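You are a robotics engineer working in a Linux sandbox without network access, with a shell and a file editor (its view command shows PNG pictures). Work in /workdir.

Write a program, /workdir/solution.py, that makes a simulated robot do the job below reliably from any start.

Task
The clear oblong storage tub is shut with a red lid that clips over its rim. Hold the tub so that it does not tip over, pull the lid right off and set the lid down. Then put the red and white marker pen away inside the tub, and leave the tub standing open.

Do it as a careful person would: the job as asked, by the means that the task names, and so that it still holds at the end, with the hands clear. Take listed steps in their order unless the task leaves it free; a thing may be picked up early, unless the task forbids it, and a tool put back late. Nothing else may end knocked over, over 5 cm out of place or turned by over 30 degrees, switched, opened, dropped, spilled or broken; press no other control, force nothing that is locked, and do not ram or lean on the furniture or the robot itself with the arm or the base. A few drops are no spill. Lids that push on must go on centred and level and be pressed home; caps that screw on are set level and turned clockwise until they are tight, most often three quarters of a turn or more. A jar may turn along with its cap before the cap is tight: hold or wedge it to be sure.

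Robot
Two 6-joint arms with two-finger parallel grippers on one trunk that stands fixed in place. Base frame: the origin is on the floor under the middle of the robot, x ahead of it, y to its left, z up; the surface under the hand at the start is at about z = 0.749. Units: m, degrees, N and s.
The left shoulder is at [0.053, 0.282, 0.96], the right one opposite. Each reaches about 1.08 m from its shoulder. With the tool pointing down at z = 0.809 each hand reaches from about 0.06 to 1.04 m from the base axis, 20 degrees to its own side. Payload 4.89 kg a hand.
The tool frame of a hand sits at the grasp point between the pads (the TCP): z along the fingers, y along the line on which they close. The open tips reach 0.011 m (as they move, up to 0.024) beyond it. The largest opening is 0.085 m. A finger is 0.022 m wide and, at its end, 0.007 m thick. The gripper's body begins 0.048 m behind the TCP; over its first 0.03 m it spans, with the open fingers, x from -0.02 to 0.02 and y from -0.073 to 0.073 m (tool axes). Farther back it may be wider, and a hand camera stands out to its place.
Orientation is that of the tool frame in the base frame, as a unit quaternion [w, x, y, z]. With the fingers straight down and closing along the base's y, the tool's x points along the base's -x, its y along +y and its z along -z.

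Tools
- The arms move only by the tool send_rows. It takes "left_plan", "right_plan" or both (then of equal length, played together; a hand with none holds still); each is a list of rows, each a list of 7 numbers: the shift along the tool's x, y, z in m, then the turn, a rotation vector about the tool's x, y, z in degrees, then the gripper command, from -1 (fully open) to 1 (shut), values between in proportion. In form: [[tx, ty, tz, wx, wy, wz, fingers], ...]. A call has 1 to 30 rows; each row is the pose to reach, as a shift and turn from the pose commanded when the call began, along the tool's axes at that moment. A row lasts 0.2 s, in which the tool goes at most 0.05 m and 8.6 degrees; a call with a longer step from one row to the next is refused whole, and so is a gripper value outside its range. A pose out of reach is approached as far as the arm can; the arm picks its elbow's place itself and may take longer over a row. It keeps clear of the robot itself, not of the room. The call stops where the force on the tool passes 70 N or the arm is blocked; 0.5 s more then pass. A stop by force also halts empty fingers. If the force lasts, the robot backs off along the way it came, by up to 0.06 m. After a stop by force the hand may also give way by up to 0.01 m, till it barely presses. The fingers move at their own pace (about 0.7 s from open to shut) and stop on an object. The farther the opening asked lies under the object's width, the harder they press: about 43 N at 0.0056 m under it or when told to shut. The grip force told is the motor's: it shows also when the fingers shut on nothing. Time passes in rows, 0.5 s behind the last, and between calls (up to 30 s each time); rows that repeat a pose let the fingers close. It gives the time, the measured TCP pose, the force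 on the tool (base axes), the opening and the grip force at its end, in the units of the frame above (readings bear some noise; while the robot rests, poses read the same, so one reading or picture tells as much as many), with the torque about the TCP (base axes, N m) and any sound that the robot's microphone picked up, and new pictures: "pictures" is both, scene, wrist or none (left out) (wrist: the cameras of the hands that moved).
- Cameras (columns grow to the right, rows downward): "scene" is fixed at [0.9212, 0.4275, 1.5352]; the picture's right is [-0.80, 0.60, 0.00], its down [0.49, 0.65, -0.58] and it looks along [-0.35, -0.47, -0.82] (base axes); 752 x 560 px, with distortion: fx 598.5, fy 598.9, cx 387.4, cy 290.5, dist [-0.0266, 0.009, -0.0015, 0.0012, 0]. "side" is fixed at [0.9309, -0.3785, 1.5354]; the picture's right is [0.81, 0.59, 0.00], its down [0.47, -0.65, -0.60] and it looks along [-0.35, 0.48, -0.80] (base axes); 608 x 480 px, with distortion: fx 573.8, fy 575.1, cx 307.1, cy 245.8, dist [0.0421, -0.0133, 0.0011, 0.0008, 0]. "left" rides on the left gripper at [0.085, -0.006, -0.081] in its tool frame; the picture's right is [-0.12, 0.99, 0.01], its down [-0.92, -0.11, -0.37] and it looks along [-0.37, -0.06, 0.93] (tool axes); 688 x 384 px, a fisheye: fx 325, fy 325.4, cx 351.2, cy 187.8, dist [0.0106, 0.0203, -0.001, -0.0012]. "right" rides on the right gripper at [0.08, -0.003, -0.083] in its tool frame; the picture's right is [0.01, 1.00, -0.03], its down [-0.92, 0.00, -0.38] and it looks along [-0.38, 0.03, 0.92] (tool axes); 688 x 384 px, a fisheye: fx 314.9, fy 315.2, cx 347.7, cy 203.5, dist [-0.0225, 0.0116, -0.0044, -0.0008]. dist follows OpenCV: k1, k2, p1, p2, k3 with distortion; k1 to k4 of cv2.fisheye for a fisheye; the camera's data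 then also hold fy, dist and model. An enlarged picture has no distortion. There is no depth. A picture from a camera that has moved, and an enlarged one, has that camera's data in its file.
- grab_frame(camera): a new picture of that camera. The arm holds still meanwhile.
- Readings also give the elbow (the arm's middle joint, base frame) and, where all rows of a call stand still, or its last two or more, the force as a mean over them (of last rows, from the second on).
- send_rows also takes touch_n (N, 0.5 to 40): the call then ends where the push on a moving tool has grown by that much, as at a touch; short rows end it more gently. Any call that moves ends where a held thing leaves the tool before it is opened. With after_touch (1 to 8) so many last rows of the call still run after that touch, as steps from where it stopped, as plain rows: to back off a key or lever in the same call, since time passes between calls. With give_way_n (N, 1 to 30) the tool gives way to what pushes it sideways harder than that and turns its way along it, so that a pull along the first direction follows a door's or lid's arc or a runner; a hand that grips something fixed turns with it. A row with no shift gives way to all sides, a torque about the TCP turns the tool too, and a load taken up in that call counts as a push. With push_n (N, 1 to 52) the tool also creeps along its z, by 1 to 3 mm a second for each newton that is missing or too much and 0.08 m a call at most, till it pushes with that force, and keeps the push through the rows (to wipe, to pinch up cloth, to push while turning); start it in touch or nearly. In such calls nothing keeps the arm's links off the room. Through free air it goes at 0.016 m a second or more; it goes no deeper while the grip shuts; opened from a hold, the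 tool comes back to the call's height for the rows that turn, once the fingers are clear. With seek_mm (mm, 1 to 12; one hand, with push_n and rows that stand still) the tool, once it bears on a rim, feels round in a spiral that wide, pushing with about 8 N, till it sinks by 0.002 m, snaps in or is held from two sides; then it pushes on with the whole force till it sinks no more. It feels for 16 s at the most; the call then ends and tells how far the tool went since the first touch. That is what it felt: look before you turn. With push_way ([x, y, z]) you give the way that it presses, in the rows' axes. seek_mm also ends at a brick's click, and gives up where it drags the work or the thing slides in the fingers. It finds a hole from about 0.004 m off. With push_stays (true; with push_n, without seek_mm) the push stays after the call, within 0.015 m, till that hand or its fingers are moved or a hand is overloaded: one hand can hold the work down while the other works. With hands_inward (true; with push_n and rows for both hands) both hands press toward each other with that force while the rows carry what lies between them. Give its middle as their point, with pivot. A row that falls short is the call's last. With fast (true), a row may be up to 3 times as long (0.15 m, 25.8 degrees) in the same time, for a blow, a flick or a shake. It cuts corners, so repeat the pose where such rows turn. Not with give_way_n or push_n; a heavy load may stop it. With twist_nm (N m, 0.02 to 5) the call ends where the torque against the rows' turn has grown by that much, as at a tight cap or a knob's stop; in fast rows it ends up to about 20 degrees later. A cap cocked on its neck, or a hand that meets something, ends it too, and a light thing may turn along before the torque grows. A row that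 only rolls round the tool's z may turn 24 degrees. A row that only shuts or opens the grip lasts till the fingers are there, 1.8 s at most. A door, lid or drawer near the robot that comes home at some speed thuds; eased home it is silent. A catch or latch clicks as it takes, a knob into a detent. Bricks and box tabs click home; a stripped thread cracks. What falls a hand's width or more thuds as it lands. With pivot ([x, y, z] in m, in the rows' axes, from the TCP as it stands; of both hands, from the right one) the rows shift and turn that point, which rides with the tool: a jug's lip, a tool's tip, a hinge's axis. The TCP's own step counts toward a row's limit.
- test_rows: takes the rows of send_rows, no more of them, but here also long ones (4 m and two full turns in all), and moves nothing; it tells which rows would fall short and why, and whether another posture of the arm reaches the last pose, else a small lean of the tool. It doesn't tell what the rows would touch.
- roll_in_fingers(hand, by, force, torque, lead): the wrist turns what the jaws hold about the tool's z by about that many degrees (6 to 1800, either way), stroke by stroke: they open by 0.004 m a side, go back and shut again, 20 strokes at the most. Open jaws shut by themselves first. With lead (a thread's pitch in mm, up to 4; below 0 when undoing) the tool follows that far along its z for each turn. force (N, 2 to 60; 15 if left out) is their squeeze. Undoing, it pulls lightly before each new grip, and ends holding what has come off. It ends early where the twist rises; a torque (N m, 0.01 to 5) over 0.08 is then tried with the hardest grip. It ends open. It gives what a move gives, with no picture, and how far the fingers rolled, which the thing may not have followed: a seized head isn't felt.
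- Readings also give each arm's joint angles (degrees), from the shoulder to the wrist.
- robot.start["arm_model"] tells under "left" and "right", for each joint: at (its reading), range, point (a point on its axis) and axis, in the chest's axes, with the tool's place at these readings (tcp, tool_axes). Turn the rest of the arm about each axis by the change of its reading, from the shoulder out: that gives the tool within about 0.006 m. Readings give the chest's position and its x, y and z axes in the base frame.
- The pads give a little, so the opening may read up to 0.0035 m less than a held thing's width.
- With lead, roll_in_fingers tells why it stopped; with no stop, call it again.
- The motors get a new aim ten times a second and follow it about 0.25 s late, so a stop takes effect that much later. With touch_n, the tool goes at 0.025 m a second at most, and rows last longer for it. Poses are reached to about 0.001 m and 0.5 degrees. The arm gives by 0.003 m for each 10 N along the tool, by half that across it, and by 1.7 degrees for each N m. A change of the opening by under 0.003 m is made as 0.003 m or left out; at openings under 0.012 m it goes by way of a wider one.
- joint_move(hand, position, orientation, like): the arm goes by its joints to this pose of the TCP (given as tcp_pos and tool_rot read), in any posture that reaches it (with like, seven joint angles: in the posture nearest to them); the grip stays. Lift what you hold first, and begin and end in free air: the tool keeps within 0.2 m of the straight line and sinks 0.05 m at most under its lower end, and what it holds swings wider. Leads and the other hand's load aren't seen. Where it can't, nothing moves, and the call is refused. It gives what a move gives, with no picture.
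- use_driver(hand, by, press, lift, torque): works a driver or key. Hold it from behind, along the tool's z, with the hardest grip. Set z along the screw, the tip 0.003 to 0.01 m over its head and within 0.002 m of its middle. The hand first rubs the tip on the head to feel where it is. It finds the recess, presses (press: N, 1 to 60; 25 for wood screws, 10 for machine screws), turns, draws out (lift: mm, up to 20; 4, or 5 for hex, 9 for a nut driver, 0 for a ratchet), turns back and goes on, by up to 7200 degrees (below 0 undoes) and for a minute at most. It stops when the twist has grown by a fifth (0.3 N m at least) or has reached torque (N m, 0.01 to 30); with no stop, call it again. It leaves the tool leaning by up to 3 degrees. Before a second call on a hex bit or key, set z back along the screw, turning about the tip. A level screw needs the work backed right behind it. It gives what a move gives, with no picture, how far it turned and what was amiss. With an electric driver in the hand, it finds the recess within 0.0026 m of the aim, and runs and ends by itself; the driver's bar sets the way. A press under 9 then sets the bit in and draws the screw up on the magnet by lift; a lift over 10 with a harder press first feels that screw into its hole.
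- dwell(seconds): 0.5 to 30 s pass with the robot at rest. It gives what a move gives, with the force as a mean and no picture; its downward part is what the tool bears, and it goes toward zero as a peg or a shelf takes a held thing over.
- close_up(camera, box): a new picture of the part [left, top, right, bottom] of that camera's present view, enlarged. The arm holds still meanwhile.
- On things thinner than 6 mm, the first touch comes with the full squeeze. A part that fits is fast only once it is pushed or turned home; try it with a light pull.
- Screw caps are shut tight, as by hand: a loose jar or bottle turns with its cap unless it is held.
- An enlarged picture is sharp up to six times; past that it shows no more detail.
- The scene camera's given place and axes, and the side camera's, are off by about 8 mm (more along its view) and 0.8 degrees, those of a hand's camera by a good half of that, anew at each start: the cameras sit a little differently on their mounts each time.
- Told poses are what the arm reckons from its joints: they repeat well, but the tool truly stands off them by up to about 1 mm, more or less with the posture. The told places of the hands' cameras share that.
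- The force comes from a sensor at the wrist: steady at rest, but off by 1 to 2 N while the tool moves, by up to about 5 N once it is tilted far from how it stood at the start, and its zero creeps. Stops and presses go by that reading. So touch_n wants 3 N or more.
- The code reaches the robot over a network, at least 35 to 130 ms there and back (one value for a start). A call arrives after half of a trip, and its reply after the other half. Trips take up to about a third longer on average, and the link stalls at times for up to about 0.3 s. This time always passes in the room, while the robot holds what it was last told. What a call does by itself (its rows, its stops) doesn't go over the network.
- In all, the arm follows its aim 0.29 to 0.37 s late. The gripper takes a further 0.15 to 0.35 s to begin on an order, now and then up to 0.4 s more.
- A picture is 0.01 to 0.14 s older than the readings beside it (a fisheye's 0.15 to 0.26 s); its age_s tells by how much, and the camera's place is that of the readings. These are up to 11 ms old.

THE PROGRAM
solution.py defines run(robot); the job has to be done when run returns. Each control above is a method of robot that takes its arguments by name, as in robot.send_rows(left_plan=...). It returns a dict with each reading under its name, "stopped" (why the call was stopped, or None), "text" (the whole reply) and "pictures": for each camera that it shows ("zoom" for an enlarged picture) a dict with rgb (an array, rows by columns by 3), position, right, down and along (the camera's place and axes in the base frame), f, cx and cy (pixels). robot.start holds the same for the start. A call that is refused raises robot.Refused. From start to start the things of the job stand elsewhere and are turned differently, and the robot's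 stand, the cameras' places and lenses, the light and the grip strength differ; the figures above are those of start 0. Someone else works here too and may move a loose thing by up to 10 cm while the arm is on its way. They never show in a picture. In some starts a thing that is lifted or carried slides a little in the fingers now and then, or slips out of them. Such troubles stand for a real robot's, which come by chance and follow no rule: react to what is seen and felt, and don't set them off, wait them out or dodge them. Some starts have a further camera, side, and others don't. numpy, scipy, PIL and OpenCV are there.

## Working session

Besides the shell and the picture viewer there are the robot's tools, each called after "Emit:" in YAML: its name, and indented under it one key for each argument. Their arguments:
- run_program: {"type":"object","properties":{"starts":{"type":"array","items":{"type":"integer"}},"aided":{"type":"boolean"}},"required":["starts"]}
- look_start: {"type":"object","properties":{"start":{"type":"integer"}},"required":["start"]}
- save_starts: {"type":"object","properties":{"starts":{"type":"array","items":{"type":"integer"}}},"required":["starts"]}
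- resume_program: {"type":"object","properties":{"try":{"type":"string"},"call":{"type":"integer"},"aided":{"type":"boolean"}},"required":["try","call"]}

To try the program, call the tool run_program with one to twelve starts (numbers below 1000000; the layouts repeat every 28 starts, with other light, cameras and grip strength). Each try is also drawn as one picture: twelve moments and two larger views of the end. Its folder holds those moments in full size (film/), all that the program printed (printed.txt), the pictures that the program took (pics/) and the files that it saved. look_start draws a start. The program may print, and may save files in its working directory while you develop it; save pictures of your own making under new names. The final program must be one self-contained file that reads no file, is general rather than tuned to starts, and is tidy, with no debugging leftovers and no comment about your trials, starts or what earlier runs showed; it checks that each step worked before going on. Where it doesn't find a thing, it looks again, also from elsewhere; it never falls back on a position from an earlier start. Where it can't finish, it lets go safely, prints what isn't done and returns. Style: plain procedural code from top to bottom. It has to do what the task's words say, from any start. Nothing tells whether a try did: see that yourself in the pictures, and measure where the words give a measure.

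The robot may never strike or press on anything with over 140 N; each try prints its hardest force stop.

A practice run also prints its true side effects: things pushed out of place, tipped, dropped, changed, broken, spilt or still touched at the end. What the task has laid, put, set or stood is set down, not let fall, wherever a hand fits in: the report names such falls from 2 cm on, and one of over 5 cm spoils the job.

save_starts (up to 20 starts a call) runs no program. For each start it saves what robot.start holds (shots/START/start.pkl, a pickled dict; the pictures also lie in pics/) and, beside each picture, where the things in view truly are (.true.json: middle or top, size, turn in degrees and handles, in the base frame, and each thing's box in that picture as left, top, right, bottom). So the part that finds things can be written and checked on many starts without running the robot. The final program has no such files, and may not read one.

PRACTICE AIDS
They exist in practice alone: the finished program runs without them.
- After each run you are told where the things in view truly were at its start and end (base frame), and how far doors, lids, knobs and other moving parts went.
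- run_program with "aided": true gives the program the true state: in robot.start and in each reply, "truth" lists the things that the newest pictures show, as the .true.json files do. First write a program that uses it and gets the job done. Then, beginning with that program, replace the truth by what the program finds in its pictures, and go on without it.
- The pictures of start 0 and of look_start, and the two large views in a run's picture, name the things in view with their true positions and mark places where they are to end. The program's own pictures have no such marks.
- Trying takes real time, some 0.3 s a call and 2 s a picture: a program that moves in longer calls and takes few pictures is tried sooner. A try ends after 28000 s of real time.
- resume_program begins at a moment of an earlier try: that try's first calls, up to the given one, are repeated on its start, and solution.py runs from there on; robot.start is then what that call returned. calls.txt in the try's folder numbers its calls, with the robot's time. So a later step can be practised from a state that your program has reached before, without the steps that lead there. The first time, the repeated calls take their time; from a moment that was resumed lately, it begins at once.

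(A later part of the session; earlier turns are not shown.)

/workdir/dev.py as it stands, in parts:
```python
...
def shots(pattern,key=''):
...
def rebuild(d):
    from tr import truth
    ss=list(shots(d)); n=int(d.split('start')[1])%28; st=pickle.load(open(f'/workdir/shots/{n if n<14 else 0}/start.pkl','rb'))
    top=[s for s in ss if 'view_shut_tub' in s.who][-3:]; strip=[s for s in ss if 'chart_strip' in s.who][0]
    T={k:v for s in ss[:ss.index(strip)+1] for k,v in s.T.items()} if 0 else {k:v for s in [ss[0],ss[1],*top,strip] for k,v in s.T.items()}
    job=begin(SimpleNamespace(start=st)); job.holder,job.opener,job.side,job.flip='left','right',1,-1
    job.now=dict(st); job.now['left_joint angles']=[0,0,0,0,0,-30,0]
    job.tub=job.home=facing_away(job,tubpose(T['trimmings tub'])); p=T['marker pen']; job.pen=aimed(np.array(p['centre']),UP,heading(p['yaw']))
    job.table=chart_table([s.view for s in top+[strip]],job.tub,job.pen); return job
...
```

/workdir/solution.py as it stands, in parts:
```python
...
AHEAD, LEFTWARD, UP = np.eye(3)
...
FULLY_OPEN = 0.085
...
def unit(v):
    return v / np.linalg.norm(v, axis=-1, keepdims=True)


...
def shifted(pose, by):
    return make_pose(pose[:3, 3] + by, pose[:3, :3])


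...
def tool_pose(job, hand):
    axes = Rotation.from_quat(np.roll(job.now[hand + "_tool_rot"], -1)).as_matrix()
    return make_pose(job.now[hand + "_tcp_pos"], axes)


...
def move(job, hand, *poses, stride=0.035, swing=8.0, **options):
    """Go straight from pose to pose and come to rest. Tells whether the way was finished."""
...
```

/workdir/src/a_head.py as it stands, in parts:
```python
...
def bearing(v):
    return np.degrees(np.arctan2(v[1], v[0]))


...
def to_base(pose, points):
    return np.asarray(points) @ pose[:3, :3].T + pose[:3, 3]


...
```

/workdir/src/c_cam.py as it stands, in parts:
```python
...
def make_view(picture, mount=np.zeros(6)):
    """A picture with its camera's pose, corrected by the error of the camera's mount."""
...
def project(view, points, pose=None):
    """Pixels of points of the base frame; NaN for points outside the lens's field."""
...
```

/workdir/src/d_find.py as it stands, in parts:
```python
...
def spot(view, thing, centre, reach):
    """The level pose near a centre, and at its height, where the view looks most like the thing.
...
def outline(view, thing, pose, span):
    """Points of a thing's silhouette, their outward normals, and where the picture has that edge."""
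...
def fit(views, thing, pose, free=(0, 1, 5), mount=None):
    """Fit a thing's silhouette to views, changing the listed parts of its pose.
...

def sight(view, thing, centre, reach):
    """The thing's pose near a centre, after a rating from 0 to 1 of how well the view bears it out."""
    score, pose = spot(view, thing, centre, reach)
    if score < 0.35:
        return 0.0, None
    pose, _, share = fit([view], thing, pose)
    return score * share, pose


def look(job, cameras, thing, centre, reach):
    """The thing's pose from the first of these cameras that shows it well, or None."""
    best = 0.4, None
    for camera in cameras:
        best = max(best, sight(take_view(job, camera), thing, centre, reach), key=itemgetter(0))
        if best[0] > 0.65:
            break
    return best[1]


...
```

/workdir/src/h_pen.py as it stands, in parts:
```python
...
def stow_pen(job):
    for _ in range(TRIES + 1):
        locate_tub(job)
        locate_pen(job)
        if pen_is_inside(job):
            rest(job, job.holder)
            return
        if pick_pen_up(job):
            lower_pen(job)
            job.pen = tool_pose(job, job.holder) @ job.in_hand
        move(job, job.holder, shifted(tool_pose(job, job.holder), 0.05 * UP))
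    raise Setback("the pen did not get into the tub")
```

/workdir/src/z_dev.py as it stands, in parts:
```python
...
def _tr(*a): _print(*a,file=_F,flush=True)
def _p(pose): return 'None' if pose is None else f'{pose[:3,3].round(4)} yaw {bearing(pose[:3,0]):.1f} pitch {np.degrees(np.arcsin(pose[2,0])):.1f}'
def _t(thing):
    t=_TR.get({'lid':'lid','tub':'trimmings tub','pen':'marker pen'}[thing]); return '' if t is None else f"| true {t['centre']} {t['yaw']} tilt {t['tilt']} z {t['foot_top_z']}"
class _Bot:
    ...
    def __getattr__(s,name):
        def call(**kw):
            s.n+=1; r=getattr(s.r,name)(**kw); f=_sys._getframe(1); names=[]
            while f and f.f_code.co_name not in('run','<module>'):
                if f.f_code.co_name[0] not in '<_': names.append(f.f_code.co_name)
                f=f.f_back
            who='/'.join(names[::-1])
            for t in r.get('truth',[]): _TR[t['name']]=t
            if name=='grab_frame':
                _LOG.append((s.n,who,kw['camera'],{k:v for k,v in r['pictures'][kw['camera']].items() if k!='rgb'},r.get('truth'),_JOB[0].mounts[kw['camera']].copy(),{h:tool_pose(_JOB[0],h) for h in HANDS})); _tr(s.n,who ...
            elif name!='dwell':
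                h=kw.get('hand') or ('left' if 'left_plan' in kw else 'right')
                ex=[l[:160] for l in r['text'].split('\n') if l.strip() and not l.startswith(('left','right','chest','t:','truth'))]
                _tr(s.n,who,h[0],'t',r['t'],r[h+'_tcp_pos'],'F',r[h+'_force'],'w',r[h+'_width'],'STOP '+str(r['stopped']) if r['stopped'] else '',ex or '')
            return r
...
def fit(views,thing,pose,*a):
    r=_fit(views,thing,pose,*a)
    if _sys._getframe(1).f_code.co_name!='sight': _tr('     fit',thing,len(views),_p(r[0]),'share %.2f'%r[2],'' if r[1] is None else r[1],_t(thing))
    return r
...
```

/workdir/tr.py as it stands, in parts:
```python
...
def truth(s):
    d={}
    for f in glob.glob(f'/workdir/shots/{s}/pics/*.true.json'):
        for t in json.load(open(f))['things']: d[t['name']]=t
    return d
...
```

Emit:
run_program:
  starts: [6,9,1,4]
  aided: true

```text
start 6: the program crashed; ended at 21 s after 24 calls; force stops 0; side effects: none; picture: runs/016_start6/film.png
truly, at the start (base frame, m): trimmings tub middle [0.81, 0.124, 0.778], turned -59.0 degrees; marker pen middle [0.545, -0.082, 0.757], turned -164.0 degrees; small spray bottle trigger middle [0.7, -0.276, 0.928], turned to -0.0 degrees (shut 0.0, open 20.0); small spray bottle middle [0.695, -0.306, 0.86], turned -101.0 degrees; box lid middle [0.848, -0.209, 0.843], turned -122.0 degrees; lid middle [0.81, 0.124, 0.807], turned -59.0 degrees; gift box middle [0.848, -0.209, 0.795], turned -122.0 degrees; hand vacuum power button middle [0.512, -0.524, 0.9], slid to -0.0 (shut 0.0, open 0.002); hand vacuum middle [0.544, -0.45, 0.823], turned -113.0 degrees; kitchen scale tare button middle [0.74, -0.452, 0.767], slid to -0.0 (shut 0.0, open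 0.002); gold sequin jar cap middle [0.942, -0.099, 0.821], turned -171.0 degrees; gold sequin jar middle [0.942, -0.099, 0.786], turned -171.0 degrees
truly, at the end (base frame, m): trimmings tub middle [0.81, 0.124, 0.778], turned -59.0 degrees; marker pen middle [0.545, -0.082, 0.757], turned -164.0 degrees; lid middle [0.81, 0.124, 0.807], turned -59.0 degrees; hand vacuum power button middle [0.512, -0.524, 0.9], slid to -0.0 (shut 0.0, open 0.002); gold sequin jar cap middle [0.942, -0.099, 0.821], turned -171.0 degrees; hand vacuum middle [0.544, -0.45, 0.823], turned -113.0 degrees; gold sequin jar middle [0.942, -0.099, 0.786], turned -171.0 degrees; box lid middle [0.848, -0.209, 0.843], turned -122.0 degrees; small spray bottle trigger middle [0.7, -0.276, 0.928], turned to -0.0 degrees (shut 0.0, open 20.0); gift box middle [0.848, -0.209, 0.795], turned -122.0 degrees; ball of twine middle [1.071, 0.247, 0.783], turned 167.0 degrees; small spray bottle middle [0.695, -0.306, 0.86], turned -101.0 degrees
truly, parts that move: small spray bottle trigger turns from 0 (shut) to 20 (open) degrees: -0 at the start, -0 to -0 on the way, -0 at the end; hand vacuum power button slides from 0 (shut) to 2 (open) mm: -0 at the start, -0 to -0 on the way, -0 at the end; kitchen scale tare button slides from 0 (shut) to 2 (open) mm: -0 at the start, -0 to -0 on the way, -0 at the end
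Traceback (most recent call last):
  File "solution.py", line 1044, in run
    try: _run(_Bot(robot))
         ~~~~^^^^^^^^^^^^^
  File "solution.py", line 993, in run
    hold_tub(job)
    ~~~~~~~~^^^^^
  File "solution.py", line 657, in hold_tub
    raise Setback("the tub could not be gripped")
<run_path>.Setback: the tub could not be gripped

start 9: the program ran to its end; ended at 165 s after 84 calls; force stops 0; side effects: none; picture: runs/016_start9/film.png
truly, at the start (base frame, m): trimmings tub middle [0.572, 0.601, 0.771], turned -3.0 degrees; marker pen middle [0.584, 0.317, 0.75], turned -7.0 degrees; lid middle [0.572, 0.601, 0.8], turned -3.0 degrees; hand vacuum power button middle [0.729, -0.086, 0.893], slid to -0.0 (shut 0.0, open 0.002); small spray bottle trigger middle [0.73, 0.269, 0.921], turned to -0.0 degrees (shut 0.0, open 20.0); hand vacuum middle [0.709, -0.009, 0.817], turned -76.0 degrees; small spray bottle middle [0.755, 0.252, 0.853], turned -33.0 degrees
truly, at the end (base frame, m): trimmings tub middle [0.572, 0.601, 0.771], turned -2.0 degrees; marker pen middle [0.574, 0.6, 0.754], turned -3.0 degrees; small spray bottle trigger middle [0.73, 0.269, 0.921], turned to -0.0 degrees (shut 0.0, open 20.0)
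truly, parts that move: hand vacuum power button slides from 0 (shut) to 2 (open) mm: -0 at the start, -0 to -0 on the way, -0 at the end; small spray bottle trigger turns from 0 (shut) to 20 (open) degrees: -0 at the start, -0 to -0 on the way, -0 at the end; kitchen scale tare button slides from 0 (shut) to 2 (open) mm: -0 at the start, -0 to -0 on the way, -0 at the end; ink pad lid turns from 0 (shut) to 178 (open) degrees: -0 at the start, -0 to -0 on the way, -0 at the end

start 1: the program ran to its end; ended at 165 s after 86 calls; force stops 0; side effects: none; picture: runs/016_start1/film.png
truly, at the start (base frame, m): trimmings tub middle [0.865, 0.086, 0.785], turned -35.0 degrees; marker pen middle [0.646, -0.158, 0.764], turned -141.0 degrees; small spray bottle trigger middle [0.82, -0.333, 0.935], turned to -0.0 degrees (shut 0.0, open 20.0); hand vacuum power button middle [0.545, -0.561, 0.907], slid to -0.0 (shut 0.0, open 0.002); lid middle [0.865, 0.086, 0.814], turned -35.0 degrees; hand vacuum middle [0.603, -0.507, 0.831], turned -137.0 degrees
truly, at the end (base frame, m): trimmings tub middle [0.865, 0.086, 0.785], turned -35.0 degrees; marker pen middle [0.867, 0.087, 0.768], turned 146.0 degrees; hand vacuum power button middle [0.545, -0.561, 0.907], slid to -0.0 (shut 0.0, open 0.002); hand vacuum middle [0.603, -0.507, 0.831], turned -137.0 degrees; lid middle [0.535, -0.319, 0.768], turned -121.0 degrees
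truly, parts that move: small spray bottle trigger turns from 0 (shut) to 20 (open) degrees: -0 at the start, -0 to -0 on the way, -0 at the end; hand vacuum power button slides from 0 (shut) to 2 (open) mm: -0 at the start, -0 to -0 on the way, -0 at the end; kitchen scale tare button slides from 0 (shut) to 2 (open) mm: -0 at the start, -0 to -0 on the way, -0 at the end; ink pad lid turns from 0 (shut) to 178 (open) degrees: -0 at the start, -0 to -0 on the way, -0 at the end

start 4: the program ran to its end; ended at 159 s after 81 calls; force stops 0; side effects: none; picture: runs/016_start4/film.png
truly, at the start (base frame, m): trimmings tub middle [0.873, 0.081, 0.779], turned -50.0 degrees; marker pen middle [0.754, -0.098, 0.758], turned 5.0 degrees; small spray bottle trigger middle [0.721, -0.29, 0.929], turned to -0.0 degrees (shut 0.0, open 20.0); small spray bottle middle [0.742, -0.312, 0.861], turned -46.0 degrees; hand vacuum power button middle [0.512, -0.552, 0.901], slid to -0.0 (shut 0.0, open 0.002); box lid middle [0.881, -0.229, 0.842], turned -118.0 degrees; hand vacuum middle [0.582, -0.513, 0.825], turned -151.0 degrees; gift box middle [0.881, -0.229, 0.796], turned -118.0 degrees; kitchen scale tare button middle [0.769, -0.506, 0.768], slid to -0.0 (shut 0.0, open 0.002)
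truly, at the end (base frame, m): trimmings tub middle [0.873, 0.081, 0.779], turned -50.0 degrees; marker pen middle [0.873, 0.083, 0.762], turned 130.0 degrees; hand vacuum power button middle [0.512, -0.552, 0.901], slid to -0.0 (shut 0.0, open 0.002); hand vacuum middle [0.582, -0.513, 0.825], turned -151.0 degrees; small spray bottle trigger middle [0.721, -0.29, 0.929], turned to -0.0 degrees (shut 0.0, open 20.0); lid middle [0.63, -0.245, 0.763], turned -93.0 degrees
truly, parts that move: small spray bottle trigger turns from 0 (shut) to 20 (open) degrees: -0 at the start, -0 to -0 on the way, -0 at the end; hand vacuum power button slides from 0 (shut) to 2 (open) mm: -0 at the start, -0 to -0 on the way, -0 at the end; kitchen scale tare button slides from 0 (shut) to 2 (open) mm: -0 at the start, -0 to -0 on the way, -0 at the end; top pedestal drawer slides from 0 (shut) to 455 (open) mm: 0 at the start, 0 to 0 on the way, 0 at the end; ink pad lid turns from 0 (shut) to 178 (open) degrees: -0 at the start, -0 to -0 on the way, -0 at the end
```

```bash
cd /workdir && cat runs/016_start6/trace.txt | cut -c1-240; ls runs/016_start6/pics | head -30
```

```text
1 survey/search/look/take_view scene
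     sight lid 0.88 [0.8184 0.1274 0.801 ] yaw 120.6 pitch 0.0 | true [0.81, 0.124, 0.807] -59.0 tilt 0 z [0.799, 0.815]
2 survey/search/look/take_view scene
     sight pen 0.71 [ 0.5513 -0.0781  0.759 ] yaw -164.9 pitch 0.0 | true [0.545, -0.082, 0.757] -164.0 tilt 0 z [0.748, 0.766]
3 survey/rest/swing_to r t 4.1 [0.3908, -0.4196, 1.1] F [-0.6, 0.1, 0.2] w 0.0852  
5 hold_tub/view_shut_tub/swing_to l t 7.7 [0.7741, 0.1065, 0.9904] F [0.0, -0.1, -0.2] w 0.0852  
7 hold_tub/view_shut_tub/take_view left
     sight lid 0.34 [0.8142 0.1179 0.801 ] yaw 122.0 pitch 0.0 | true [0.81, 0.124, 0.807] -59.0 tilt 0 z [0.799, 0.815]
8 hold_tub/view_shut_tub/search/look/take_view scene
     sight lid 0.94 [0.8184 0.1272 0.801 ] yaw 120.8 pitch 0.0 | true [0.81, 0.124, 0.807] -59.0 tilt 0 z [0.799, 0.815]
9 hold_tub/view_shut_tub/swing_to l t 11.4 [0.7739, 0.1057, 0.9902] F [-0.2, 0.1, 0.3] w 0.0852  
11 hold_tub/view_shut_tub/take_view left
     sight lid 0.35 [0.8143 0.1177 0.801 ] yaw 122.0 pitch 0.0 | true [0.81, 0.124, 0.807] -59.0 tilt 0 z [0.799, 0.815]
12 hold_tub/view_shut_tub/search/look/take_view scene
     sight lid 0.94 [0.8184 0.1273 0.801 ] yaw 120.8 pitch 0.0 | true [0.81, 0.124, 0.807] -59.0 tilt 0 z [0.799, 0.815]
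13 hold_tub/view_shut_tub/swing_to l t 14.2 [0.7739, 0.1057, 0.9902] F [0.2, -0.1, 0.0] w 0.0852  
15 hold_tub/view_shut_tub/take_view left
     sight lid 0.34 [0.8142 0.1179 0.801 ] yaw 122.0 pitch 0.0 | true [0.81, 0.124, 0.807] -59.0 tilt 0 z [0.799, 0.815]
16 hold_tub/view_shut_tub/search/look/take_view scene
     sight lid 0.94 [0.8185 0.1272 0.801 ] yaw 120.8 pitch 0.0 | true [0.81, 0.124, 0.807] -59.0 tilt 0 z [0.799, 0.815]
17 hold_tub/view_shut_tub/swing_to l t 17.0 [0.7739, 0.1058, 0.9902] F [0.2, 0.0, -0.1] w 0.0852  
19 hold_tub/view_shut_tub/take_view left
     sight lid 0.35 [0.8142 0.1178 0.801 ] yaw 122.0 pitch 0.0 | true [0.81, 0.124, 0.807] -59.0 tilt 0 z [0.799, 0.815]
20 hold_tub/view_shut_tub/search/look/take_view scene
     sight lid 0.94 [0.8184 0.1273 0.801 ] yaw 120.8 pitch 0.0 | true [0.81, 0.124, 0.807] -59.0 tilt 0 z [0.799, 0.815]
21 hold_tub/view_shut_tub/swing_to l t 19.9 [0.7739, 0.1057, 0.9902] F [0.2, -0.4, -0.1] w 0.0852  
23 hold_tub/view_shut_tub/take_view left
     sight lid 0.34 [0.8142 0.1179 0.801 ] yaw 122.0 pitch 0.0 | true [0.81, 0.124, 0.807] -59.0 tilt 0 z [0.799, 0.815]
24 hold_tub/view_shut_tub/search/look/take_view scene
     sight lid 0.94 [0.8185 0.1272 0.801 ] yaw 120.8 pitch 0.0 | true [0.81, 0.124, 0.807] -59.0 tilt 0 z [0.799, 0.815]
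000_left.json
000_left.png
000_right.json
000_right.png
000_scene.json
000_scene.png
000_side.json
000_side.png
001_scene.json
001_scene.png
002_scene.json
002_scene.png
008_left.json
008_left.png
009_scene.json
009_scene.png
012_left.json
012_left.png
013_scene.json
013_scene.png
016_left.json
016_left.png
017_scene.json
017_scene.png
020_left.json
020_left.png
021_scene.json
021_scene.png
024_left.json
024_left.png
```

```bash
cd /workdir && cat runs/016_start4/trace.txt | cut -c1-210
```

```text
1 survey/search/look/take_view scene
     sight lid 1.00 [0.8837 0.0799 0.801 ] yaw 129.9 pitch 0.0 
2 survey/search/look/take_view scene
     sight pen 0.91 [ 0.7685 -0.0979  0.759 ] yaw 4.9 pitch 0.0 | true [0.754, -0.098, 0.758] 5.0 tilt 0 z [0.749, 0.767]
3 survey/rest/swing_to r t 3.4 [0.3893, -0.4201, 1.0998] F [-0.4, 0.4, 0.1] w 0.0853  
5 hold_tub/view_shut_tub/swing_to l t 7.3 [0.8293, 0.057, 0.9747] F [-0.3, 0.3, -0.2] w 0.0853  
7 hold_tub/view_shut_tub/take_view left
     sight lid 0.94 [0.8701 0.0858 0.801 ] yaw 129.6 pitch 0.0 | true [0.873, 0.081, 0.808] -50.0 tilt 0 z [0.8, 0.817]
8 hold_tub/view_shut_tub/swing_to l t 12.1 [0.8342, 0.1209, 0.9766] F [-0.6, 0.6, 0.6] w 0.0853  
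10 hold_tub/view_shut_tub/take_view left
     sight lid 0.95 [0.8772 0.0834 0.801 ] yaw 129.4 pitch 0.0 | true [0.873, 0.081, 0.808] -50.0 tilt 0 z [0.8, 0.817]
11 hold_tub/view_shut_tub/swing_to l t 15.9 [0.8775, 0.1364, 0.9759] F [-0.8, 0.3, 0.4] w 0.0853  
13 hold_tub/view_shut_tub/take_view left
     sight lid 1.00 [0.8763 0.0775 0.801 ] yaw 129.5 pitch 0.0 | true [0.873, 0.081, 0.808] -50.0 tilt 0 z [0.8, 0.817]
     fit lid 3 [0.8728 0.0809 0.7996] yaw 129.7 pitch 0.0 share 1.00 [-0.0058 -0.0029 -0.0017 -0.4266  0.1556 -0.1148] | true [0.873, 0.081, 0.808] -50.0 tilt 0 z [0.8, 0.817]
14 hold_tub/swing_to l t 20.7 [0.7805, 0.1929, 0.9296] F [-2.0, -0.1, 0.6] w 0.0853  
16 hold_tub/close_in_on_tub/move l t 26.9 [0.7804, 0.1926, 0.8298] F [-1.7, 0.1, 1.2] w 0.0853  
17 hold_tub/close_in_on_tub/take_view left
     fit lid 4 [0.8728 0.0807 0.7996] yaw -49.7 pitch 0.0 share 0.99 [-0.007  -0.0024 -0.0019 -0.3453  0.3482 -0.7756] | true [0.873, 0.081, 0.808] -50.0 tilt 0 z [0.8, 0.817]
18 hold_tub/close_in_on_tub/move l t 30.7 [0.7918, 0.1752, 0.7694] F [-1.6, 0.1, 0.9] w 0.0853  
19 hold_tub/close_in_on_tub/take_view left
     fit lid 5 [0.8727 0.0807 0.7998] yaw -49.7 pitch 0.0 share 0.99 [-0.006  -0.0026 -0.0022 -0.4013  0.1151 -0.7706] | true [0.873, 0.081, 0.808] -50.0 tilt 0 z [0.8, 0.817]
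20 hold_tub/close_in_on_tub/move l t 35.0 [0.8404, 0.1183, 0.77] F [-2.0, 0.2, 0.1] w 0.0853  
21 hold_tub/close_in_on_tub/take_view left
     fit lid 6 [0.8727 0.0807 0.7999] yaw -49.9 pitch 0.0 share 0.99 [-0.0068 -0.0026 -0.0021 -0.3982  0.2641 -0.5155] | true [0.873, 0.081, 0.808] -50.0 tilt 0 z [0.8, 0.817]
22 hold_tub/close_in_on_tub/set_jaws l t 36.9 [0.8406, 0.1185, 0.7704] F [-2.0, 0.4, 0.5] w 0.0777  
23 pull_lid_off/chart_strip/swing_to r t 39.7 [0.652, -0.0373, 1.0769] F [0.2, -0.8, 0.9] w 0.0853  
25 pull_lid_off/chart_strip/take_view right
     sight pen 0.86 [ 0.7524 -0.1009  0.7579] yaw 4.1 pitch 0.0 | true [0.754, -0.098, 0.758] 5.0 tilt 0 z [0.749, 0.767]
     edge [0.8226 0.1352 0.7489] yaw -47.4 pitch 0.0 tub depth 0.074
     CHOICE reach the lid with the other hand [0. 0. 0.] room 0.028 0.0s
26 pull_lid_off/swing_to r t 44.2 [0.7264, -0.0255, 1.0118] F [1.4, 1.6, -0.5] w 0.0853  
28 pull_lid_off/travel/move r t 47.7 [0.7948, 0.0156, 0.8425] F [0.5, 0.8, -1.0] w 0.0363  
29 pull_lid_off/move r t 52.2 [0.8282, 0.0436, 0.8171] F [1.4, 1.0, -1.8] w 0.0363  
30 pull_lid_off/set_jaws r t 53.9 [0.8283, 0.0436, 0.8175] F [1.9, 1.3, -1.8] w 0.0204  
31 pull_lid_off/move r t 59.9 [0.8408, 0.0543, 0.8771] F [0.6, 0.4, -1.4] w 0.0204  ['heard: pop']
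32 set_lid_down/look/take_view scene
     sight pen 0.23 [ 0.7976 -0.3213  0.7579] yaw 68.6 pitch 0.0 | true [0.754, -0.098, 0.758] 5.0 tilt 0 z [0.749, 0.767]
33 set_lid_down/look/take_view side
     sight pen 0.84 [ 0.7546 -0.0982  0.7579] yaw 4.2 pitch 0.0 | true [0.754, -0.098, 0.758] 5.0 tilt 0 z [0.749, 0.767]
     CHOICE set the lid down [  0.4    0.15 -45.  ] room 0.021 0.8s
34 set_lid_down/move r t 67.8 [0.5728, -0.2434, 0.809] F [0.3, 1.2, -1.5] w 0.0204  
35 set_lid_down/move r t 71.5 [0.5731, -0.243, 0.7838] F [-0.7, 1.6, -1.8] w 0.0204 STOP stopped in row 16 (right hand): the force on the tool changed by as much as was asked; the commanded pose now lies on the
36 set_lid_down/move r t 73.5 [0.5771, -0.2434, 0.7899] F [0.2, 1.3, -2.0] w 0.0319  
37 set_lid_down/travel/move r t 76.2 [0.5461, -0.2418, 0.7897] F [0.4, 0.4, -1.4] w 0.0319  
38 set_lid_down/travel/move r t 78.1 [0.5339, -0.2417, 0.9291] F [0.2, 1.0, -2.7] w 0.0319  
39 set_lid_down/rise_to_rest/swing_to r t 81.2 [0.3969, -0.1889, 1.0584] F [0.8, 0.3, 0.2] w 0.0319  
41 set_lid_down/rise_to_rest/rest/swing_to r t 84.0 [0.39, -0.4202, 1.0997] F [0.5, 0.5, 0.3] w 0.0319  
43 set_lid_down/lid_is_on_tub/take_view left
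44 release_tub/leave_tub/set_jaws l t 86.9 [0.8407, 0.1186, 0.7705] F [-1.6, 0.5, 0.2] w 0.0853  
45 release_tub/leave_tub/travel/move l t 90.0 [0.7921, 0.1763, 0.7698] F [-1.1, -0.1, 0.5] w 0.0853  
46 release_tub/leave_tub/travel/move l t 92.1 [0.7794, 0.1918, 0.9298] F [-1.7, 0.1, 0.0] w 0.0853  
47 stow_pen/locate_tub/view_from_above/swing_to l t 95.6 [0.8077, 0.1442, 1.0048] F [-0.6, 0.6, 0.4] w 0.0853  
49 stow_pen/locate_tub/view_from_above/take_view left
     sight tub 0.86 [0.8729 0.0797 0.7489] yaw 130.4 pitch 0.0 | true [0.873, 0.081, 0.779] -50.0 tilt 0 z [0.749, 0.81]
50 stow_pen/locate_pen/view_from_above/swing_to l t 99.0 [0.6611, -0.1024, 1.0054] F [0.0, 0.8, 0.0] w 0.0853  
52 stow_pen/locate_pen/view_from_above/take_view left
53 stow_pen/locate_pen/view_from_above/swing_to l t 103.0 [0.7517, -0.0096, 1.005] F [-0.5, -0.1, 0.6] w 0.0853  
55 stow_pen/locate_pen/view_from_above/take_view left
     sight pen 0.83 [ 0.7552 -0.0971  0.7579] yaw 4.2 pitch 0.0 | true [0.754, -0.098, 0.758] 5.0 tilt 0 z [0.749, 0.767]
     sight pen 0.49 [ 0.7445 -0.0973  0.7889] yaw 4.5 pitch 0.0 | true [0.754, -0.098, 0.758] 5.0 tilt 0 z [0.749, 0.767]
     sight pen 0.23 [ 0.7349 -0.0979  0.8189] yaw 4.4 pitch 0.0 | true [0.754, -0.098, 0.758] 5.0 tilt 0 z [0.749, 0.767]
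     sight pen 0.84 [ 0.7538 -0.097   0.7579] yaw 4.2 pitch 0.0 | true [0.754, -0.098, 0.758] 5.0 tilt 0 z [0.749, 0.767]
     sight pen 0.51 [ 0.7606 -0.0811  0.7889] yaw 4.3 pitch 0.0 | true [0.754, -0.098, 0.758] 5.0 tilt 0 z [0.749, 0.767]
     sight pen 0.32 [ 0.7412 -0.0681  0.8189] yaw 5.3 pitch 0.0 | true [0.754, -0.098, 0.758] 5.0 tilt 0 z [0.749, 0.767]
     fit pen 2 [ 0.7542 -0.0971  0.7581] yaw 4.4 pitch 1.1 share 0.97  | true [0.754, -0.098, 0.758] 5.0 tilt 0 z [0.749, 0.767]
     CHOICE reach the pen [1 0 0] room 0.032 0.0s
56 stow_pen/pick_pen_up/swing_to l t 107.3 [0.7378, -0.0787, 0.8947] F [0.3, 0.8, 0.9] w 0.0853  
58 stow_pen/pick_pen_up/travel/move l t 110.3 [0.7541, -0.0976, 0.825] F [-0.3, 0.6, 0.9] w 0.0403  
59 stow_pen/pick_pen_up/pen_lies_still/take_view left
     fit pen 1 [ 0.7165 -0.0995  0.7579] yaw 4.7 pitch 0.0 share 0.33  | true [0.754, -0.098, 0.758] 5.0 tilt 0 z [0.749, 0.767]
     fit pen 1 [ 0.7257 -0.0988  0.7579] yaw 4.5 pitch 0.0 share 0.42  | true [0.754, -0.098, 0.758] 5.0 tilt 0 z [0.749, 0.767]
     fit pen 1 [ 0.7341 -0.0981  0.7579] yaw 4.5 pitch 0.0 share 0.49  | true [0.754, -0.098, 0.758] 5.0 tilt 0 z [0.749, 0.767]
     fit pen 1 [ 0.7408 -0.0975  0.7579] yaw 4.5 pitch 0.0 share 0.56  | true [0.754, -0.098, 0.758] 5.0 tilt 0 z [0.749, 0.767]
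     fit pen 1 [ 0.749  -0.0969  0.7579] yaw 4.5 pitch 0.0 share 0.68  | true [0.754, -0.098, 0.758] 5.0 tilt 0 z [0.749, 0.767]
     fit pen 1 [ 0.7541 -0.0965  0.7579] yaw 4.5 pitch 0.0 share 0.81  | true [0.754, -0.098, 0.758] 5.0 tilt 0 z [0.749, 0.767]
     fit pen 1 [ 0.7541 -0.0965  0.7579] yaw 4.5 pitch 0.0 share 0.81  | true [0.754, -0.098, 0.758] 5.0 tilt 0 z [0.749, 0.767]
     fit pen 1 [ 0.754  -0.0965  0.7579] yaw 4.5 pitch 0.0 share 0.81  | true [0.754, -0.098, 0.758] 5.0 tilt 0 z [0.749, 0.767]
     fit pen 1 [ 0.7546 -0.0964  0.7579] yaw 4.5 pitch 0.0 share 0.84  | true [0.754, -0.098, 0.758] 5.0 tilt 0 z [0.749, 0.767]
     fit pen 1 [ 0.7543 -0.0964  0.7579] yaw 4.5 pitch 0.0 share 0.82  | true [0.754, -0.098, 0.758] 5.0 tilt 0 z [0.749, 0.767]
     fit pen 1 [ 0.7936 -0.095   0.7579] yaw 2.4 pitch 0.0 share 0.39  | true [0.754, -0.098, 0.758] 5.0 tilt 0 z [0.749, 0.767]
     fit pen 1 [ 0.8453 -0.092   0.7579] yaw 4.0 pitch 0.0 share 0.34  | true [0.754, -0.098, 0.758] 5.0 tilt 0 z [0.749, 0.767]
     fit pen 1 [ 0.8158 -0.0945  0.7579] yaw 1.8 pitch 0.0 share 0.36  | true [0.754, -0.098, 0.758] 5.0 tilt 0 z [0.749, 0.767]
60 stow_pen/pick_pen_up/move l t 114.6 [0.7548, -0.0957, 0.7749] F [-0.4, 0.4, 0.7] w 0.0403  
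61 stow_pen/pick_pen_up/pen_lies_still/take_view left
     fit pen 1 [ 0.7157 -0.0997  0.7579] yaw 4.7 pitch 0.0 share 0.42  | true [0.754, -0.098, 0.758] 5.0 tilt 0 z [0.749, 0.767]
     fit pen 1 [ 0.7239 -0.099   0.7579] yaw 4.7 pitch 0.0 share 0.44  | true [0.754, -0.098, 0.758] 5.0 tilt 0 z [0.749, 0.767]
     fit pen 1 [ 0.7311 -0.0984  0.7579] yaw 4.7 pitch 0.0 share 0.53  | true [0.754, -0.098, 0.758] 5.0 tilt 0 z [0.749, 0.767]
     fit pen 1 [ 0.739  -0.0978  0.7579] yaw 4.7 pitch 0.0 share 0.61  | true [0.754, -0.098, 0.758] 5.0 tilt 0 z [0.749, 0.767]
     fit pen 1 [ 0.7473 -0.0971  0.7579] yaw 4.6 pitch 0.0 share 0.68  | true [0.754, -0.098, 0.758] 5.0 tilt 0 z [0.749, 0.767]
     fit pen 1 [ 0.754  -0.0966  0.7579] yaw 4.6 pitch 0.0 share 0.87  | true [0.754, -0.098, 0.758] 5.0 tilt 0 z [0.749, 0.767]
     fit pen 1 [ 0.7546 -0.0965  0.7579] yaw 4.6 pitch 0.0 share 0.82  | true [0.754, -0.098, 0.758] 5.0 tilt 0 z [0.749, 0.767]
     fit pen 1 [ 0.7546 -0.0965  0.7579] yaw 4.6 pitch 0.0 share 0.84  | true [0.754, -0.098, 0.758] 5.0 tilt 0 z [0.749, 0.767]
     fit pen 1 [ 0.7549 -0.0965  0.7579] yaw 4.6 pitch 0.0 share 0.86  | true [0.754, -0.098, 0.758] 5.0 tilt 0 z [0.749, 0.767]
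     fit pen 1 [ 0.7562 -0.0963  0.7579] yaw 4.7 pitch 0.0 share 0.80  | true [0.754, -0.098, 0.758] 5.0 tilt 0 z [0.749, 0.767]
     fit pen 1 [ 0.7938 -0.0934  0.7579] yaw 4.6 pitch 0.0 share 0.47  | true [0.754, -0.098, 0.758] 5.0 tilt 0 z [0.749, 0.767]
     fit pen 1 [ 0.7935 -0.095   0.7579] yaw 2.6 pitch 0.0 share 0.32  | true [0.754, -0.098, 0.758] 5.0 tilt 0 z [0.749, 0.767]
     fit pen 1 [ 0.7934 -0.0951  0.7579] yaw 2.6 pitch 0.0 share 0.34  | true [0.754, -0.098, 0.758] 5.0 tilt 0 z [0.749, 0.767]
62 stow_pen/pick_pen_up/set_jaws l t 117.2 [0.7548, -0.0958, 0.775] F [-0.4, 0.3, 0.9] w 0.0168  
63 stow_pen/pick_pen_up/move l t 119.7 [0.7374, -0.0791, 0.86] F [0.3, 0.2, -0.5] w 0.0168  
     CHOICE bring the pen to the tub [-1] room 0.054 0.0s
64 stow_pen/lower_pen/aim_pen/move l t 124.0 [0.8726, 0.0797, 0.8526] F [-0.3, 0.0, -0.3] w 0.0164  
65 stow_pen/lower_pen/aim_pen/take_view left
     fit pen 1 [0.8844 0.0679 0.8752] yaw 132.9 pitch -52.6 share 0.29  | true [0.874, 0.08, 0.835] 130.0 tilt 0 z [0.825, 0.844]
     fit pen 1 [0.8925 0.056  0.842 ] yaw 130.4 pitch -13.1 share 0.37  | true [0.874, 0.08, 0.835] 130.0 tilt 0 z [0.825, 0.844]
     fit pen 1 [0.8867 0.0626 0.8399] yaw 130.2 pitch -11.0 share 0.46  | true [0.874, 0.08, 0.835] 130.0 tilt 0 z [0.825, 0.844]
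     fit pen 1 [0.8767 0.077  0.8579] yaw 132.4 pitch -34.7 share 0.50  | true [0.874, 0.08, 0.835] 130.0 tilt 0 z [0.825, 0.844]
     fit pen 1 [0.8787 0.0719 0.8339] yaw 129.9 pitch -3.4 share 0.48  | true [0.874, 0.08, 0.835] 130.0 tilt 0 z [0.825, 0.844]
     fit pen 1 [0.8745 0.0769 0.8325] yaw 129.9 pitch -0.8 share 0.68  | true [0.874, 0.08, 0.835] 130.0 tilt 0 z [0.825, 0.844]
     fit pen 1 [0.873  0.0787 0.8331] yaw 129.9 pitch -1.5 share 0.64  | true [0.874, 0.08, 0.835] 130.0 tilt 0 z [0.825, 0.844]
     fit pen 1 [0.8681 0.0847 0.835 ] yaw 129.9 pitch -3.9 share 0.49  | true [0.874, 0.08, 0.835] 130.0 tilt 0 z [0.825, 0.844]
     fit pen 1 [0.8695 0.083  0.8347] yaw 129.9 pitch -3.0 share 0.47  | true [0.874, 0.08, 0.835] 130.0 tilt 0 z [0.825, 0.844]
     fit pen 1 [0.873  0.0787 0.8331] yaw 129.9 pitch -1.5 share 0.67  | true [0.874, 0.08, 0.835] 130.0 tilt 0 z [0.825, 0.844]
     fit pen 1 [0.8604 0.0943 0.8353] yaw 128.6 pitch 13.6 share 0.41  | true [0.874, 0.08, 0.835] 130.0 tilt 0 z [0.825, 0.844]
     fit pen 1 [0.8548 0.1013 0.836 ] yaw 128.8 pitch 15.0 share 0.38  | true [0.874, 0.08, 0.835] 130.0 tilt 0 z [0.825, 0.844]
     fit pen 1 [0.8536 0.1046 0.8288] yaw 127.5 pitch 2.6 share 0.23  | true [0.874, 0.08, 0.835] 130.0 tilt 0 z [0.825, 0.844]
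     fit tub 1 [0.8725 0.0805 0.7489] yaw -49.6 pitch 0.0 share 0.81  | true [0.873, 0.081, 0.779] -50.0 tilt 0 z [0.749, 0.81]
66 stow_pen/lower_pen/move l t 129.8 [0.8712, 0.0829, 0.8045] F [0.1, 0.4, 0.5] w 0.0164  
67 stow_pen/lower_pen/move l t 133.8 [0.8709, 0.0831, 0.787] F [-0.1, 0.2, 1.3] w 0.0164 STOP stopped in row 18 (left hand): the force on the tool changed by as much as was asked; the commanded pose now lies on
68 stow_pen/lower_pen/move l t 140.6 [0.8708, 0.0831, 0.7899] F [0.0, 0.4, 0.4] w 0.0231  
69 stow_pen/lower_pen/move l t 143.5 [0.8701, 0.0825, 0.857] F [-0.3, 0.5, -0.3] w 0.0231  
70 stow_pen/move l t 145.0 [0.8706, 0.0824, 0.9069] F [-0.3, 0.3, 0.0] w 0.0231  
71 stow_pen/locate_tub/view_from_above/swing_to l t 146.4 [0.8073, 0.1447, 1.0051] F [0.0, 0.6, 0.1] w 0.0231  
73 stow_pen/locate_tub/view_from_above/take_view left
     sight tub 0.54 [0.8734 0.0801 0.7489] yaw 130.7 pitch 0.0 | true [0.873, 0.081, 0.779] -50.0 tilt 0 z [0.749, 0.81]
74 stow_pen/locate_pen/view_from_above/swing_to l t 149.5 [0.7803, 0.079, 1.0046] F [-0.1, 1.1, 0.6] w 0.0231  
76 stow_pen/locate_pen/view_from_above/take_view left
77 stow_pen/locate_pen/view_from_above/swing_to l t 153.5 [0.8503, 0.1801, 1.0002] F [-0.8, -0.2, 0.2] w 0.0231  
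79 stow_pen/locate_pen/view_from_above/take_view left
     sight pen 0.83 [0.8747 0.0815 0.7579] yaw 130.1 pitch 0.0 | true [0.873, 0.083, 0.762] 130.0 tilt 0 z [0.753, 0.771]
     sight pen 0.51 [0.854  0.087  0.7889] yaw 130.3 pitch 0.0 | true [0.873, 0.083, 0.762] 130.0 tilt 0 z [0.753, 0.771]
     sight pen 0.28 [0.8488 0.0709 0.8189] yaw 128.7 pitch 0.0 | true [0.873, 0.083, 0.762] 130.0 tilt 0 z [0.753, 0.771]
     sight pen 0.76 [0.8749 0.0759 0.7579] yaw 129.9 pitch 0.0 | true [0.873, 0.083, 0.762] 130.0 tilt 0 z [0.753, 0.771]
     sight pen 0.58 [0.8656 0.1025 0.7889] yaw 129.7 pitch 0.0 | true [0.873, 0.083, 0.762] 130.0 tilt 0 z [0.753, 0.771]
     sight pen 0.21 [0.8581 0.1243 0.8189] yaw 129.7 pitch 0.0 | true [0.873, 0.083, 0.762] 130.0 tilt 0 z [0.753, 0.771]
     fit pen 2 [0.8718 0.082  0.7625] yaw 129.9 pitch 0.1 share 0.85  | true [0.873, 0.083, 0.762] 130.0 tilt 0 z [0.753, 0.771]
80 stow_pen/rest/swing_to l t 157.6 [0.3898, 0.4199, 1.0999] F [0.0, 0.6, 0.5] w 0.0231  
```

```bash
cd /workdir && cat > t2.py <<'E'
from dev import *
s=[s for s in shots('016_start6','view_shut_tub/take_view:left')][0]
v=s.view
sc,p=spot(v,'lid',np.array([0.8184,0.1274,0.801]),0.35); print(sc,p[:3,3],bearing(p[:3,0]))
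q,_,sh=fit([v],'lid',p); print(q[:3,3],sh)
q2,_,sh=fit([v],'lid',p,(0,1,2,5)); print(q2[:3,3],sh)
im=cv2.resize(v.lens['rgb'][:,:,::-1],None,fx=2,fy=2)
pts,n,e,_=outline(v,'lid',q,5)
for x in project(v,to_base(q,pts)): cv2.circle(im,tuple(np.int32(x*2+0.5)),1,(0,255,0),-1)
cv2.imwrite('m0.png',im)
E
python t2.py
```

```text
0.8857382 [0.8084 0.1214 0.801 ] 126.0
[0.8142 0.1179 0.801 ] 0.3870967741935484
[0.8158 0.1226 0.7851] 0.978494623655914
```

View /workdir/m0.png

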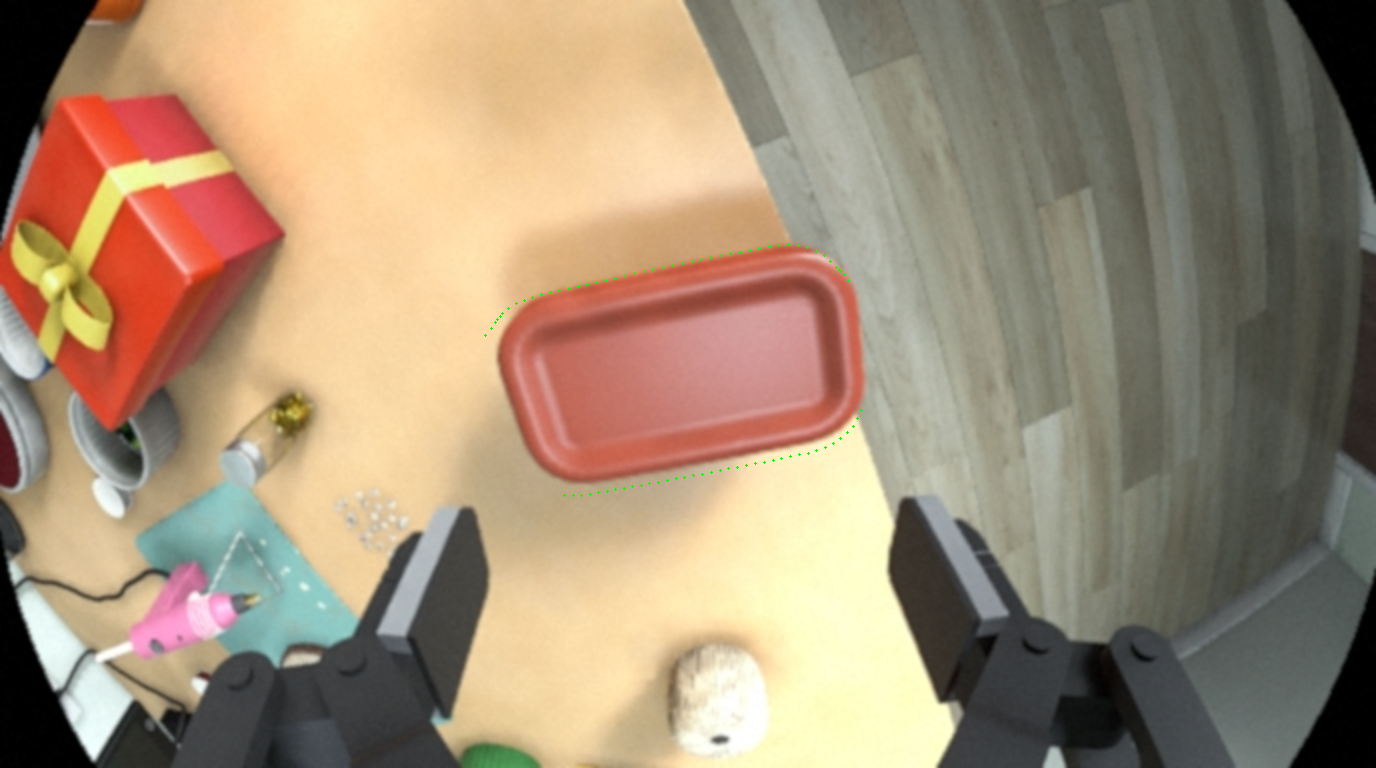

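```bash
cd /workdir && cat > t2.py <<'E'
from dev import *
from multiprocessing import Pool
def sight2(view, thing, centre, reach):
    score, pose = spot(view, thing, centre, reach)
    if score < 0.35: return 0.0, None,0,None,score
    loose = SimpleNamespace(**{**vars(view), "told": view.pose})
    p2, _, s2 = fit([loose], thing, pose, mount=np.zeros(6))
    p1, _, s1 = fit([view], thing, pose)
    return score*s1,p1,score*s2,p2,score
def one(f):
    st=pickle.load(open(f,'rb')); out=[]
    T={}
    for g in glob.glob(f.replace('start.pkl','pics/*.true.json')):
        j=json.load(open(g))
        for t in (j if isinstance(j,list) else j.get('things',[])): T[t['name']]=t
    for cam,p in st['pictures'].items():
        v=make_view(p)
        for thing,name,h in(('lid','trimmings tub',0.801),('pen','marker pen',0.759)):
            r1,p1,r2,p2,sc=sight2(v,thing,np.array([0.65,0,h]),0.8)
            if p1 is None or name not in T: continue
            e1,e2=[np.linalg.norm(p[:2,3]-T[name]['centre'][:2]) for p in(p1,p2)]
            out.append((thing,e1<0.04,round(r2,2),round(r1,2),round(float(sc),2),cam,f.split('/')[1],round(e1,3),round(e2,3)))
    return out
with Pool(8) as P: R=sum(P.map(one,glob.glob('shots/*/start.pkl')),[])
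print(len(R))
for th in('lid','pen'):
    print(th,'true lowest'); [print('  ',*r[2:]) for r in sorted(r for r in R if r[0]==th and r[1])[:8]]
    print(th,'false highest'); [print('  ',*r[2:]) for r in sorted(r for r in R if r[0]==th and not r[1])[-8:]]
    print(np.mean([r[-2:] for r in R if r[0]==th and r[1]],0))
E
ls shots; nproc; OMP_NUM_THREADS=1 timeout 550 python t2.py
```

```text
0
1
10
11
12
13
2
3
4
5
6
7
8
9
2
111
lid true lowest
   0.45 0.25 0.7 left 12 0.018 0.071
   0.67 0.69 0.7 side 5 0.006 0.006
   0.68 0.66 0.84 left 8 0.004 0.06
   0.69 0.66 0.7 scene 7 0.01 0.012
   0.72 0.58 0.76 side 9 0.011 0.026
   0.73 0.5 0.76 right 3 0.014 0.06
   0.76 0.76 1.0 scene 2 0.018 0.015
   0.78 0.82 1.0 side 8 0.006 0.005
lid false highest
   0.38 0.34 0.68 left 7 0.276 0.256
   0.38 0.37 0.57 left 11 0.337 0.332
   0.4 0.35 0.66 right 7 0.33 0.331
   0.49 0.27 0.73 right 11 0.315 0.127
   0.55 0.25 0.68 right 1 0.292 0.316
   0.56 0.28 0.67 right 5 0.041 0.115
   0.59 0.33 0.8 right 10 0.295 0.569
   0.61 0.45 0.78 left 4 0.28 0.322
[0.0101 0.0172]
pen true lowest
   0.51 0.51 0.56 side 0 0.014 0.014
   0.54 0.53 0.8 left 2 0.01 0.013
   0.6 0.59 0.8 right 10 0.003 0.004
   0.66 0.66 0.81 side 1 0.012 0.013
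   0.68 0.65 0.71 scene 1 0.023 0.009
   0.7 0.66 0.81 side 11 0.017 0.023
   0.7 0.71 0.9 right 4 0.005 0.003
   0.72 0.73 0.81 side 8 0.005 0.006
pen false highest
   0.18 0.17 0.45 side 13 0.427 0.425
   0.23 0.25 0.6 right 6 0.676 0.507
   0.26 0.27 0.64 left 1 0.245 0.265
   0.34 0.33 0.58 left 6 0.378 0.395
[0.0103 0.0101]
```

```bash
cd /workdir && python - <<'E'
import re
p='src/d_find.py'; s=open(p).read()
old=s[s.index('def sight('):s.index('def look(')]
new='''def sight(view, thing, centre, reach):
    """The thing's pose near a centre, after a rating from 0 to 1 of how well the view bears it out.

    The thing may be a little nearer or farther than the camera's told place makes it.
    """
    score, pose = spot(view, thing, centre, reach)
    if score < 0.35:
        return 0.0, None
    ray = unit(pose[:3, 3] - view.pose[:3, 3])
    found = []
    for slack in (0, -0.013, 0.013):
        fitted, _, share = fit([view], thing, shifted(pose, slack * ray))
        found.append((score * share - 3 * abs(slack), shifted(fitted, -slack * ray)))
    return max(found, key=itemgetter(0))


'''
s=s.replace(old,new); open(p,'w').write(s)
p='src/h_pen.py'; s=open(p).read()
s=s.replace('''        move(job, job.holder, shifted(tool_pose(job, job.holder), 0.05 * UP))
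    raise''','''        job.jaws[job.holder] = FULLY_OPEN
        move(job, job.holder, shifted(tool_pose(job, job.holder), 0.05 * UP))
    raise''')
open(p,'w').write(s)
p='src/z_dev.py'; s=open(p).read()
s=s.replace("if _sys._getframe(1).f_code.co_name!='sight':","if 'pen_close_by' not in (_sys._getframe(1).f_code.co_name,_sys._getframe(2).f_code.co_name) and _sys._getframe(1).f_code.co_name!='sight':")
s+='''_close=pen_close_by
def pen_close_by(*a):
    r=_close(*a); _tr('     close',_p(r),_t('pen')); return r
'''
open(p,'w').write(s)
E
cat > t2.py <<'E'
from dev import *
from multiprocessing import Pool
def one(f):
    st=pickle.load(open(f,'rb')); out=[]
    T={}
    for g in glob.glob(f.replace('start.pkl','pics/*.true.json')):
        j=json.load(open(g))
        for t in (j if isinstance(j,list) else j.get('things',[])): T[t['name']]=t
    for cam,p in st['pictures'].items():
        v=make_view(p)
        for thing,name,h in(('lid','trimmings tub',0.801),('pen','marker pen',0.759)):
            r1,p1=sight(v,thing,np.array([0.65,0,h]),0.8)
            if p1 is None or name not in T: continue
            e1=np.linalg.norm(p1[:2,3]-T[name]['centre'][:2])
            out.append((thing,e1<0.045,round(r1,2),cam,f.split('/')[1],round(e1,3)))
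    return out
with Pool(2) as P: R=sum(P.map(one,glob.glob('shots/*/start.pkl')),[])
for th in('lid','pen'):
    print(th,'true lowest'); [print('  ',*r[2:]) for r in sorted(r for r in R if r[0]==th and r[1])[:6]]
    print(th,'false highest'); [print('  ',*r[2:]) for r in sorted(r for r in R if r[0]==th and not r[1])[-6:]]
s=[s for s in shots('016_start6','view_shut_tub/take_view:left')][0]
print(sight(s.view,'lid',np.array([0.8184,0.1274,0.801]),0.35))
E
OMP_NUM_THREADS=1 timeout 550 python t2.py; cat src/*.py > solution.py
```

```text
lid true lowest
   0.28 right 5 0.041
   0.38 left 12 0.006
   0.59 right 3 0.014
   0.66 left 8 0.004
   0.67 scene 7 0.01
   0.67 side 9 0.009
lid false highest
   0.35 left 7 0.28
   0.35 right 7 0.33
   0.37 left 11 0.337
   0.37 left 6 0.318
   0.45 left 4 0.28
   0.48 right 10 0.307
pen true lowest
   0.51 side 0 0.014
   0.53 left 2 0.01
   0.59 right 10 0.003
   0.65 scene 1 0.023
   0.66 side 1 0.012
   0.68 side 11 0.018
pen false highest
   0.17 side 13 0.427
   0.25 right 6 0.676
   0.27 left 1 0.245
   0.33 left 6 0.378
(np.float64(0.7229253281624086), array([[-0.5249, -0.8512,  0.    ,  0.8097],
       [ 0.8512, -0.5249,  0.    ,  0.1209],
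       [ 0.    ,  0.    ,  1.    ,  0.801 ],
       [ 0.    ,  0.    ,  0.    ,  1.    ]]))
```

```bash
cd /workdir && sed -i 's/    best = 0.4, None/    best = 0.5, None/' src/d_find.py && cat src/*.py > solution.py
```

```text
(no output)
```

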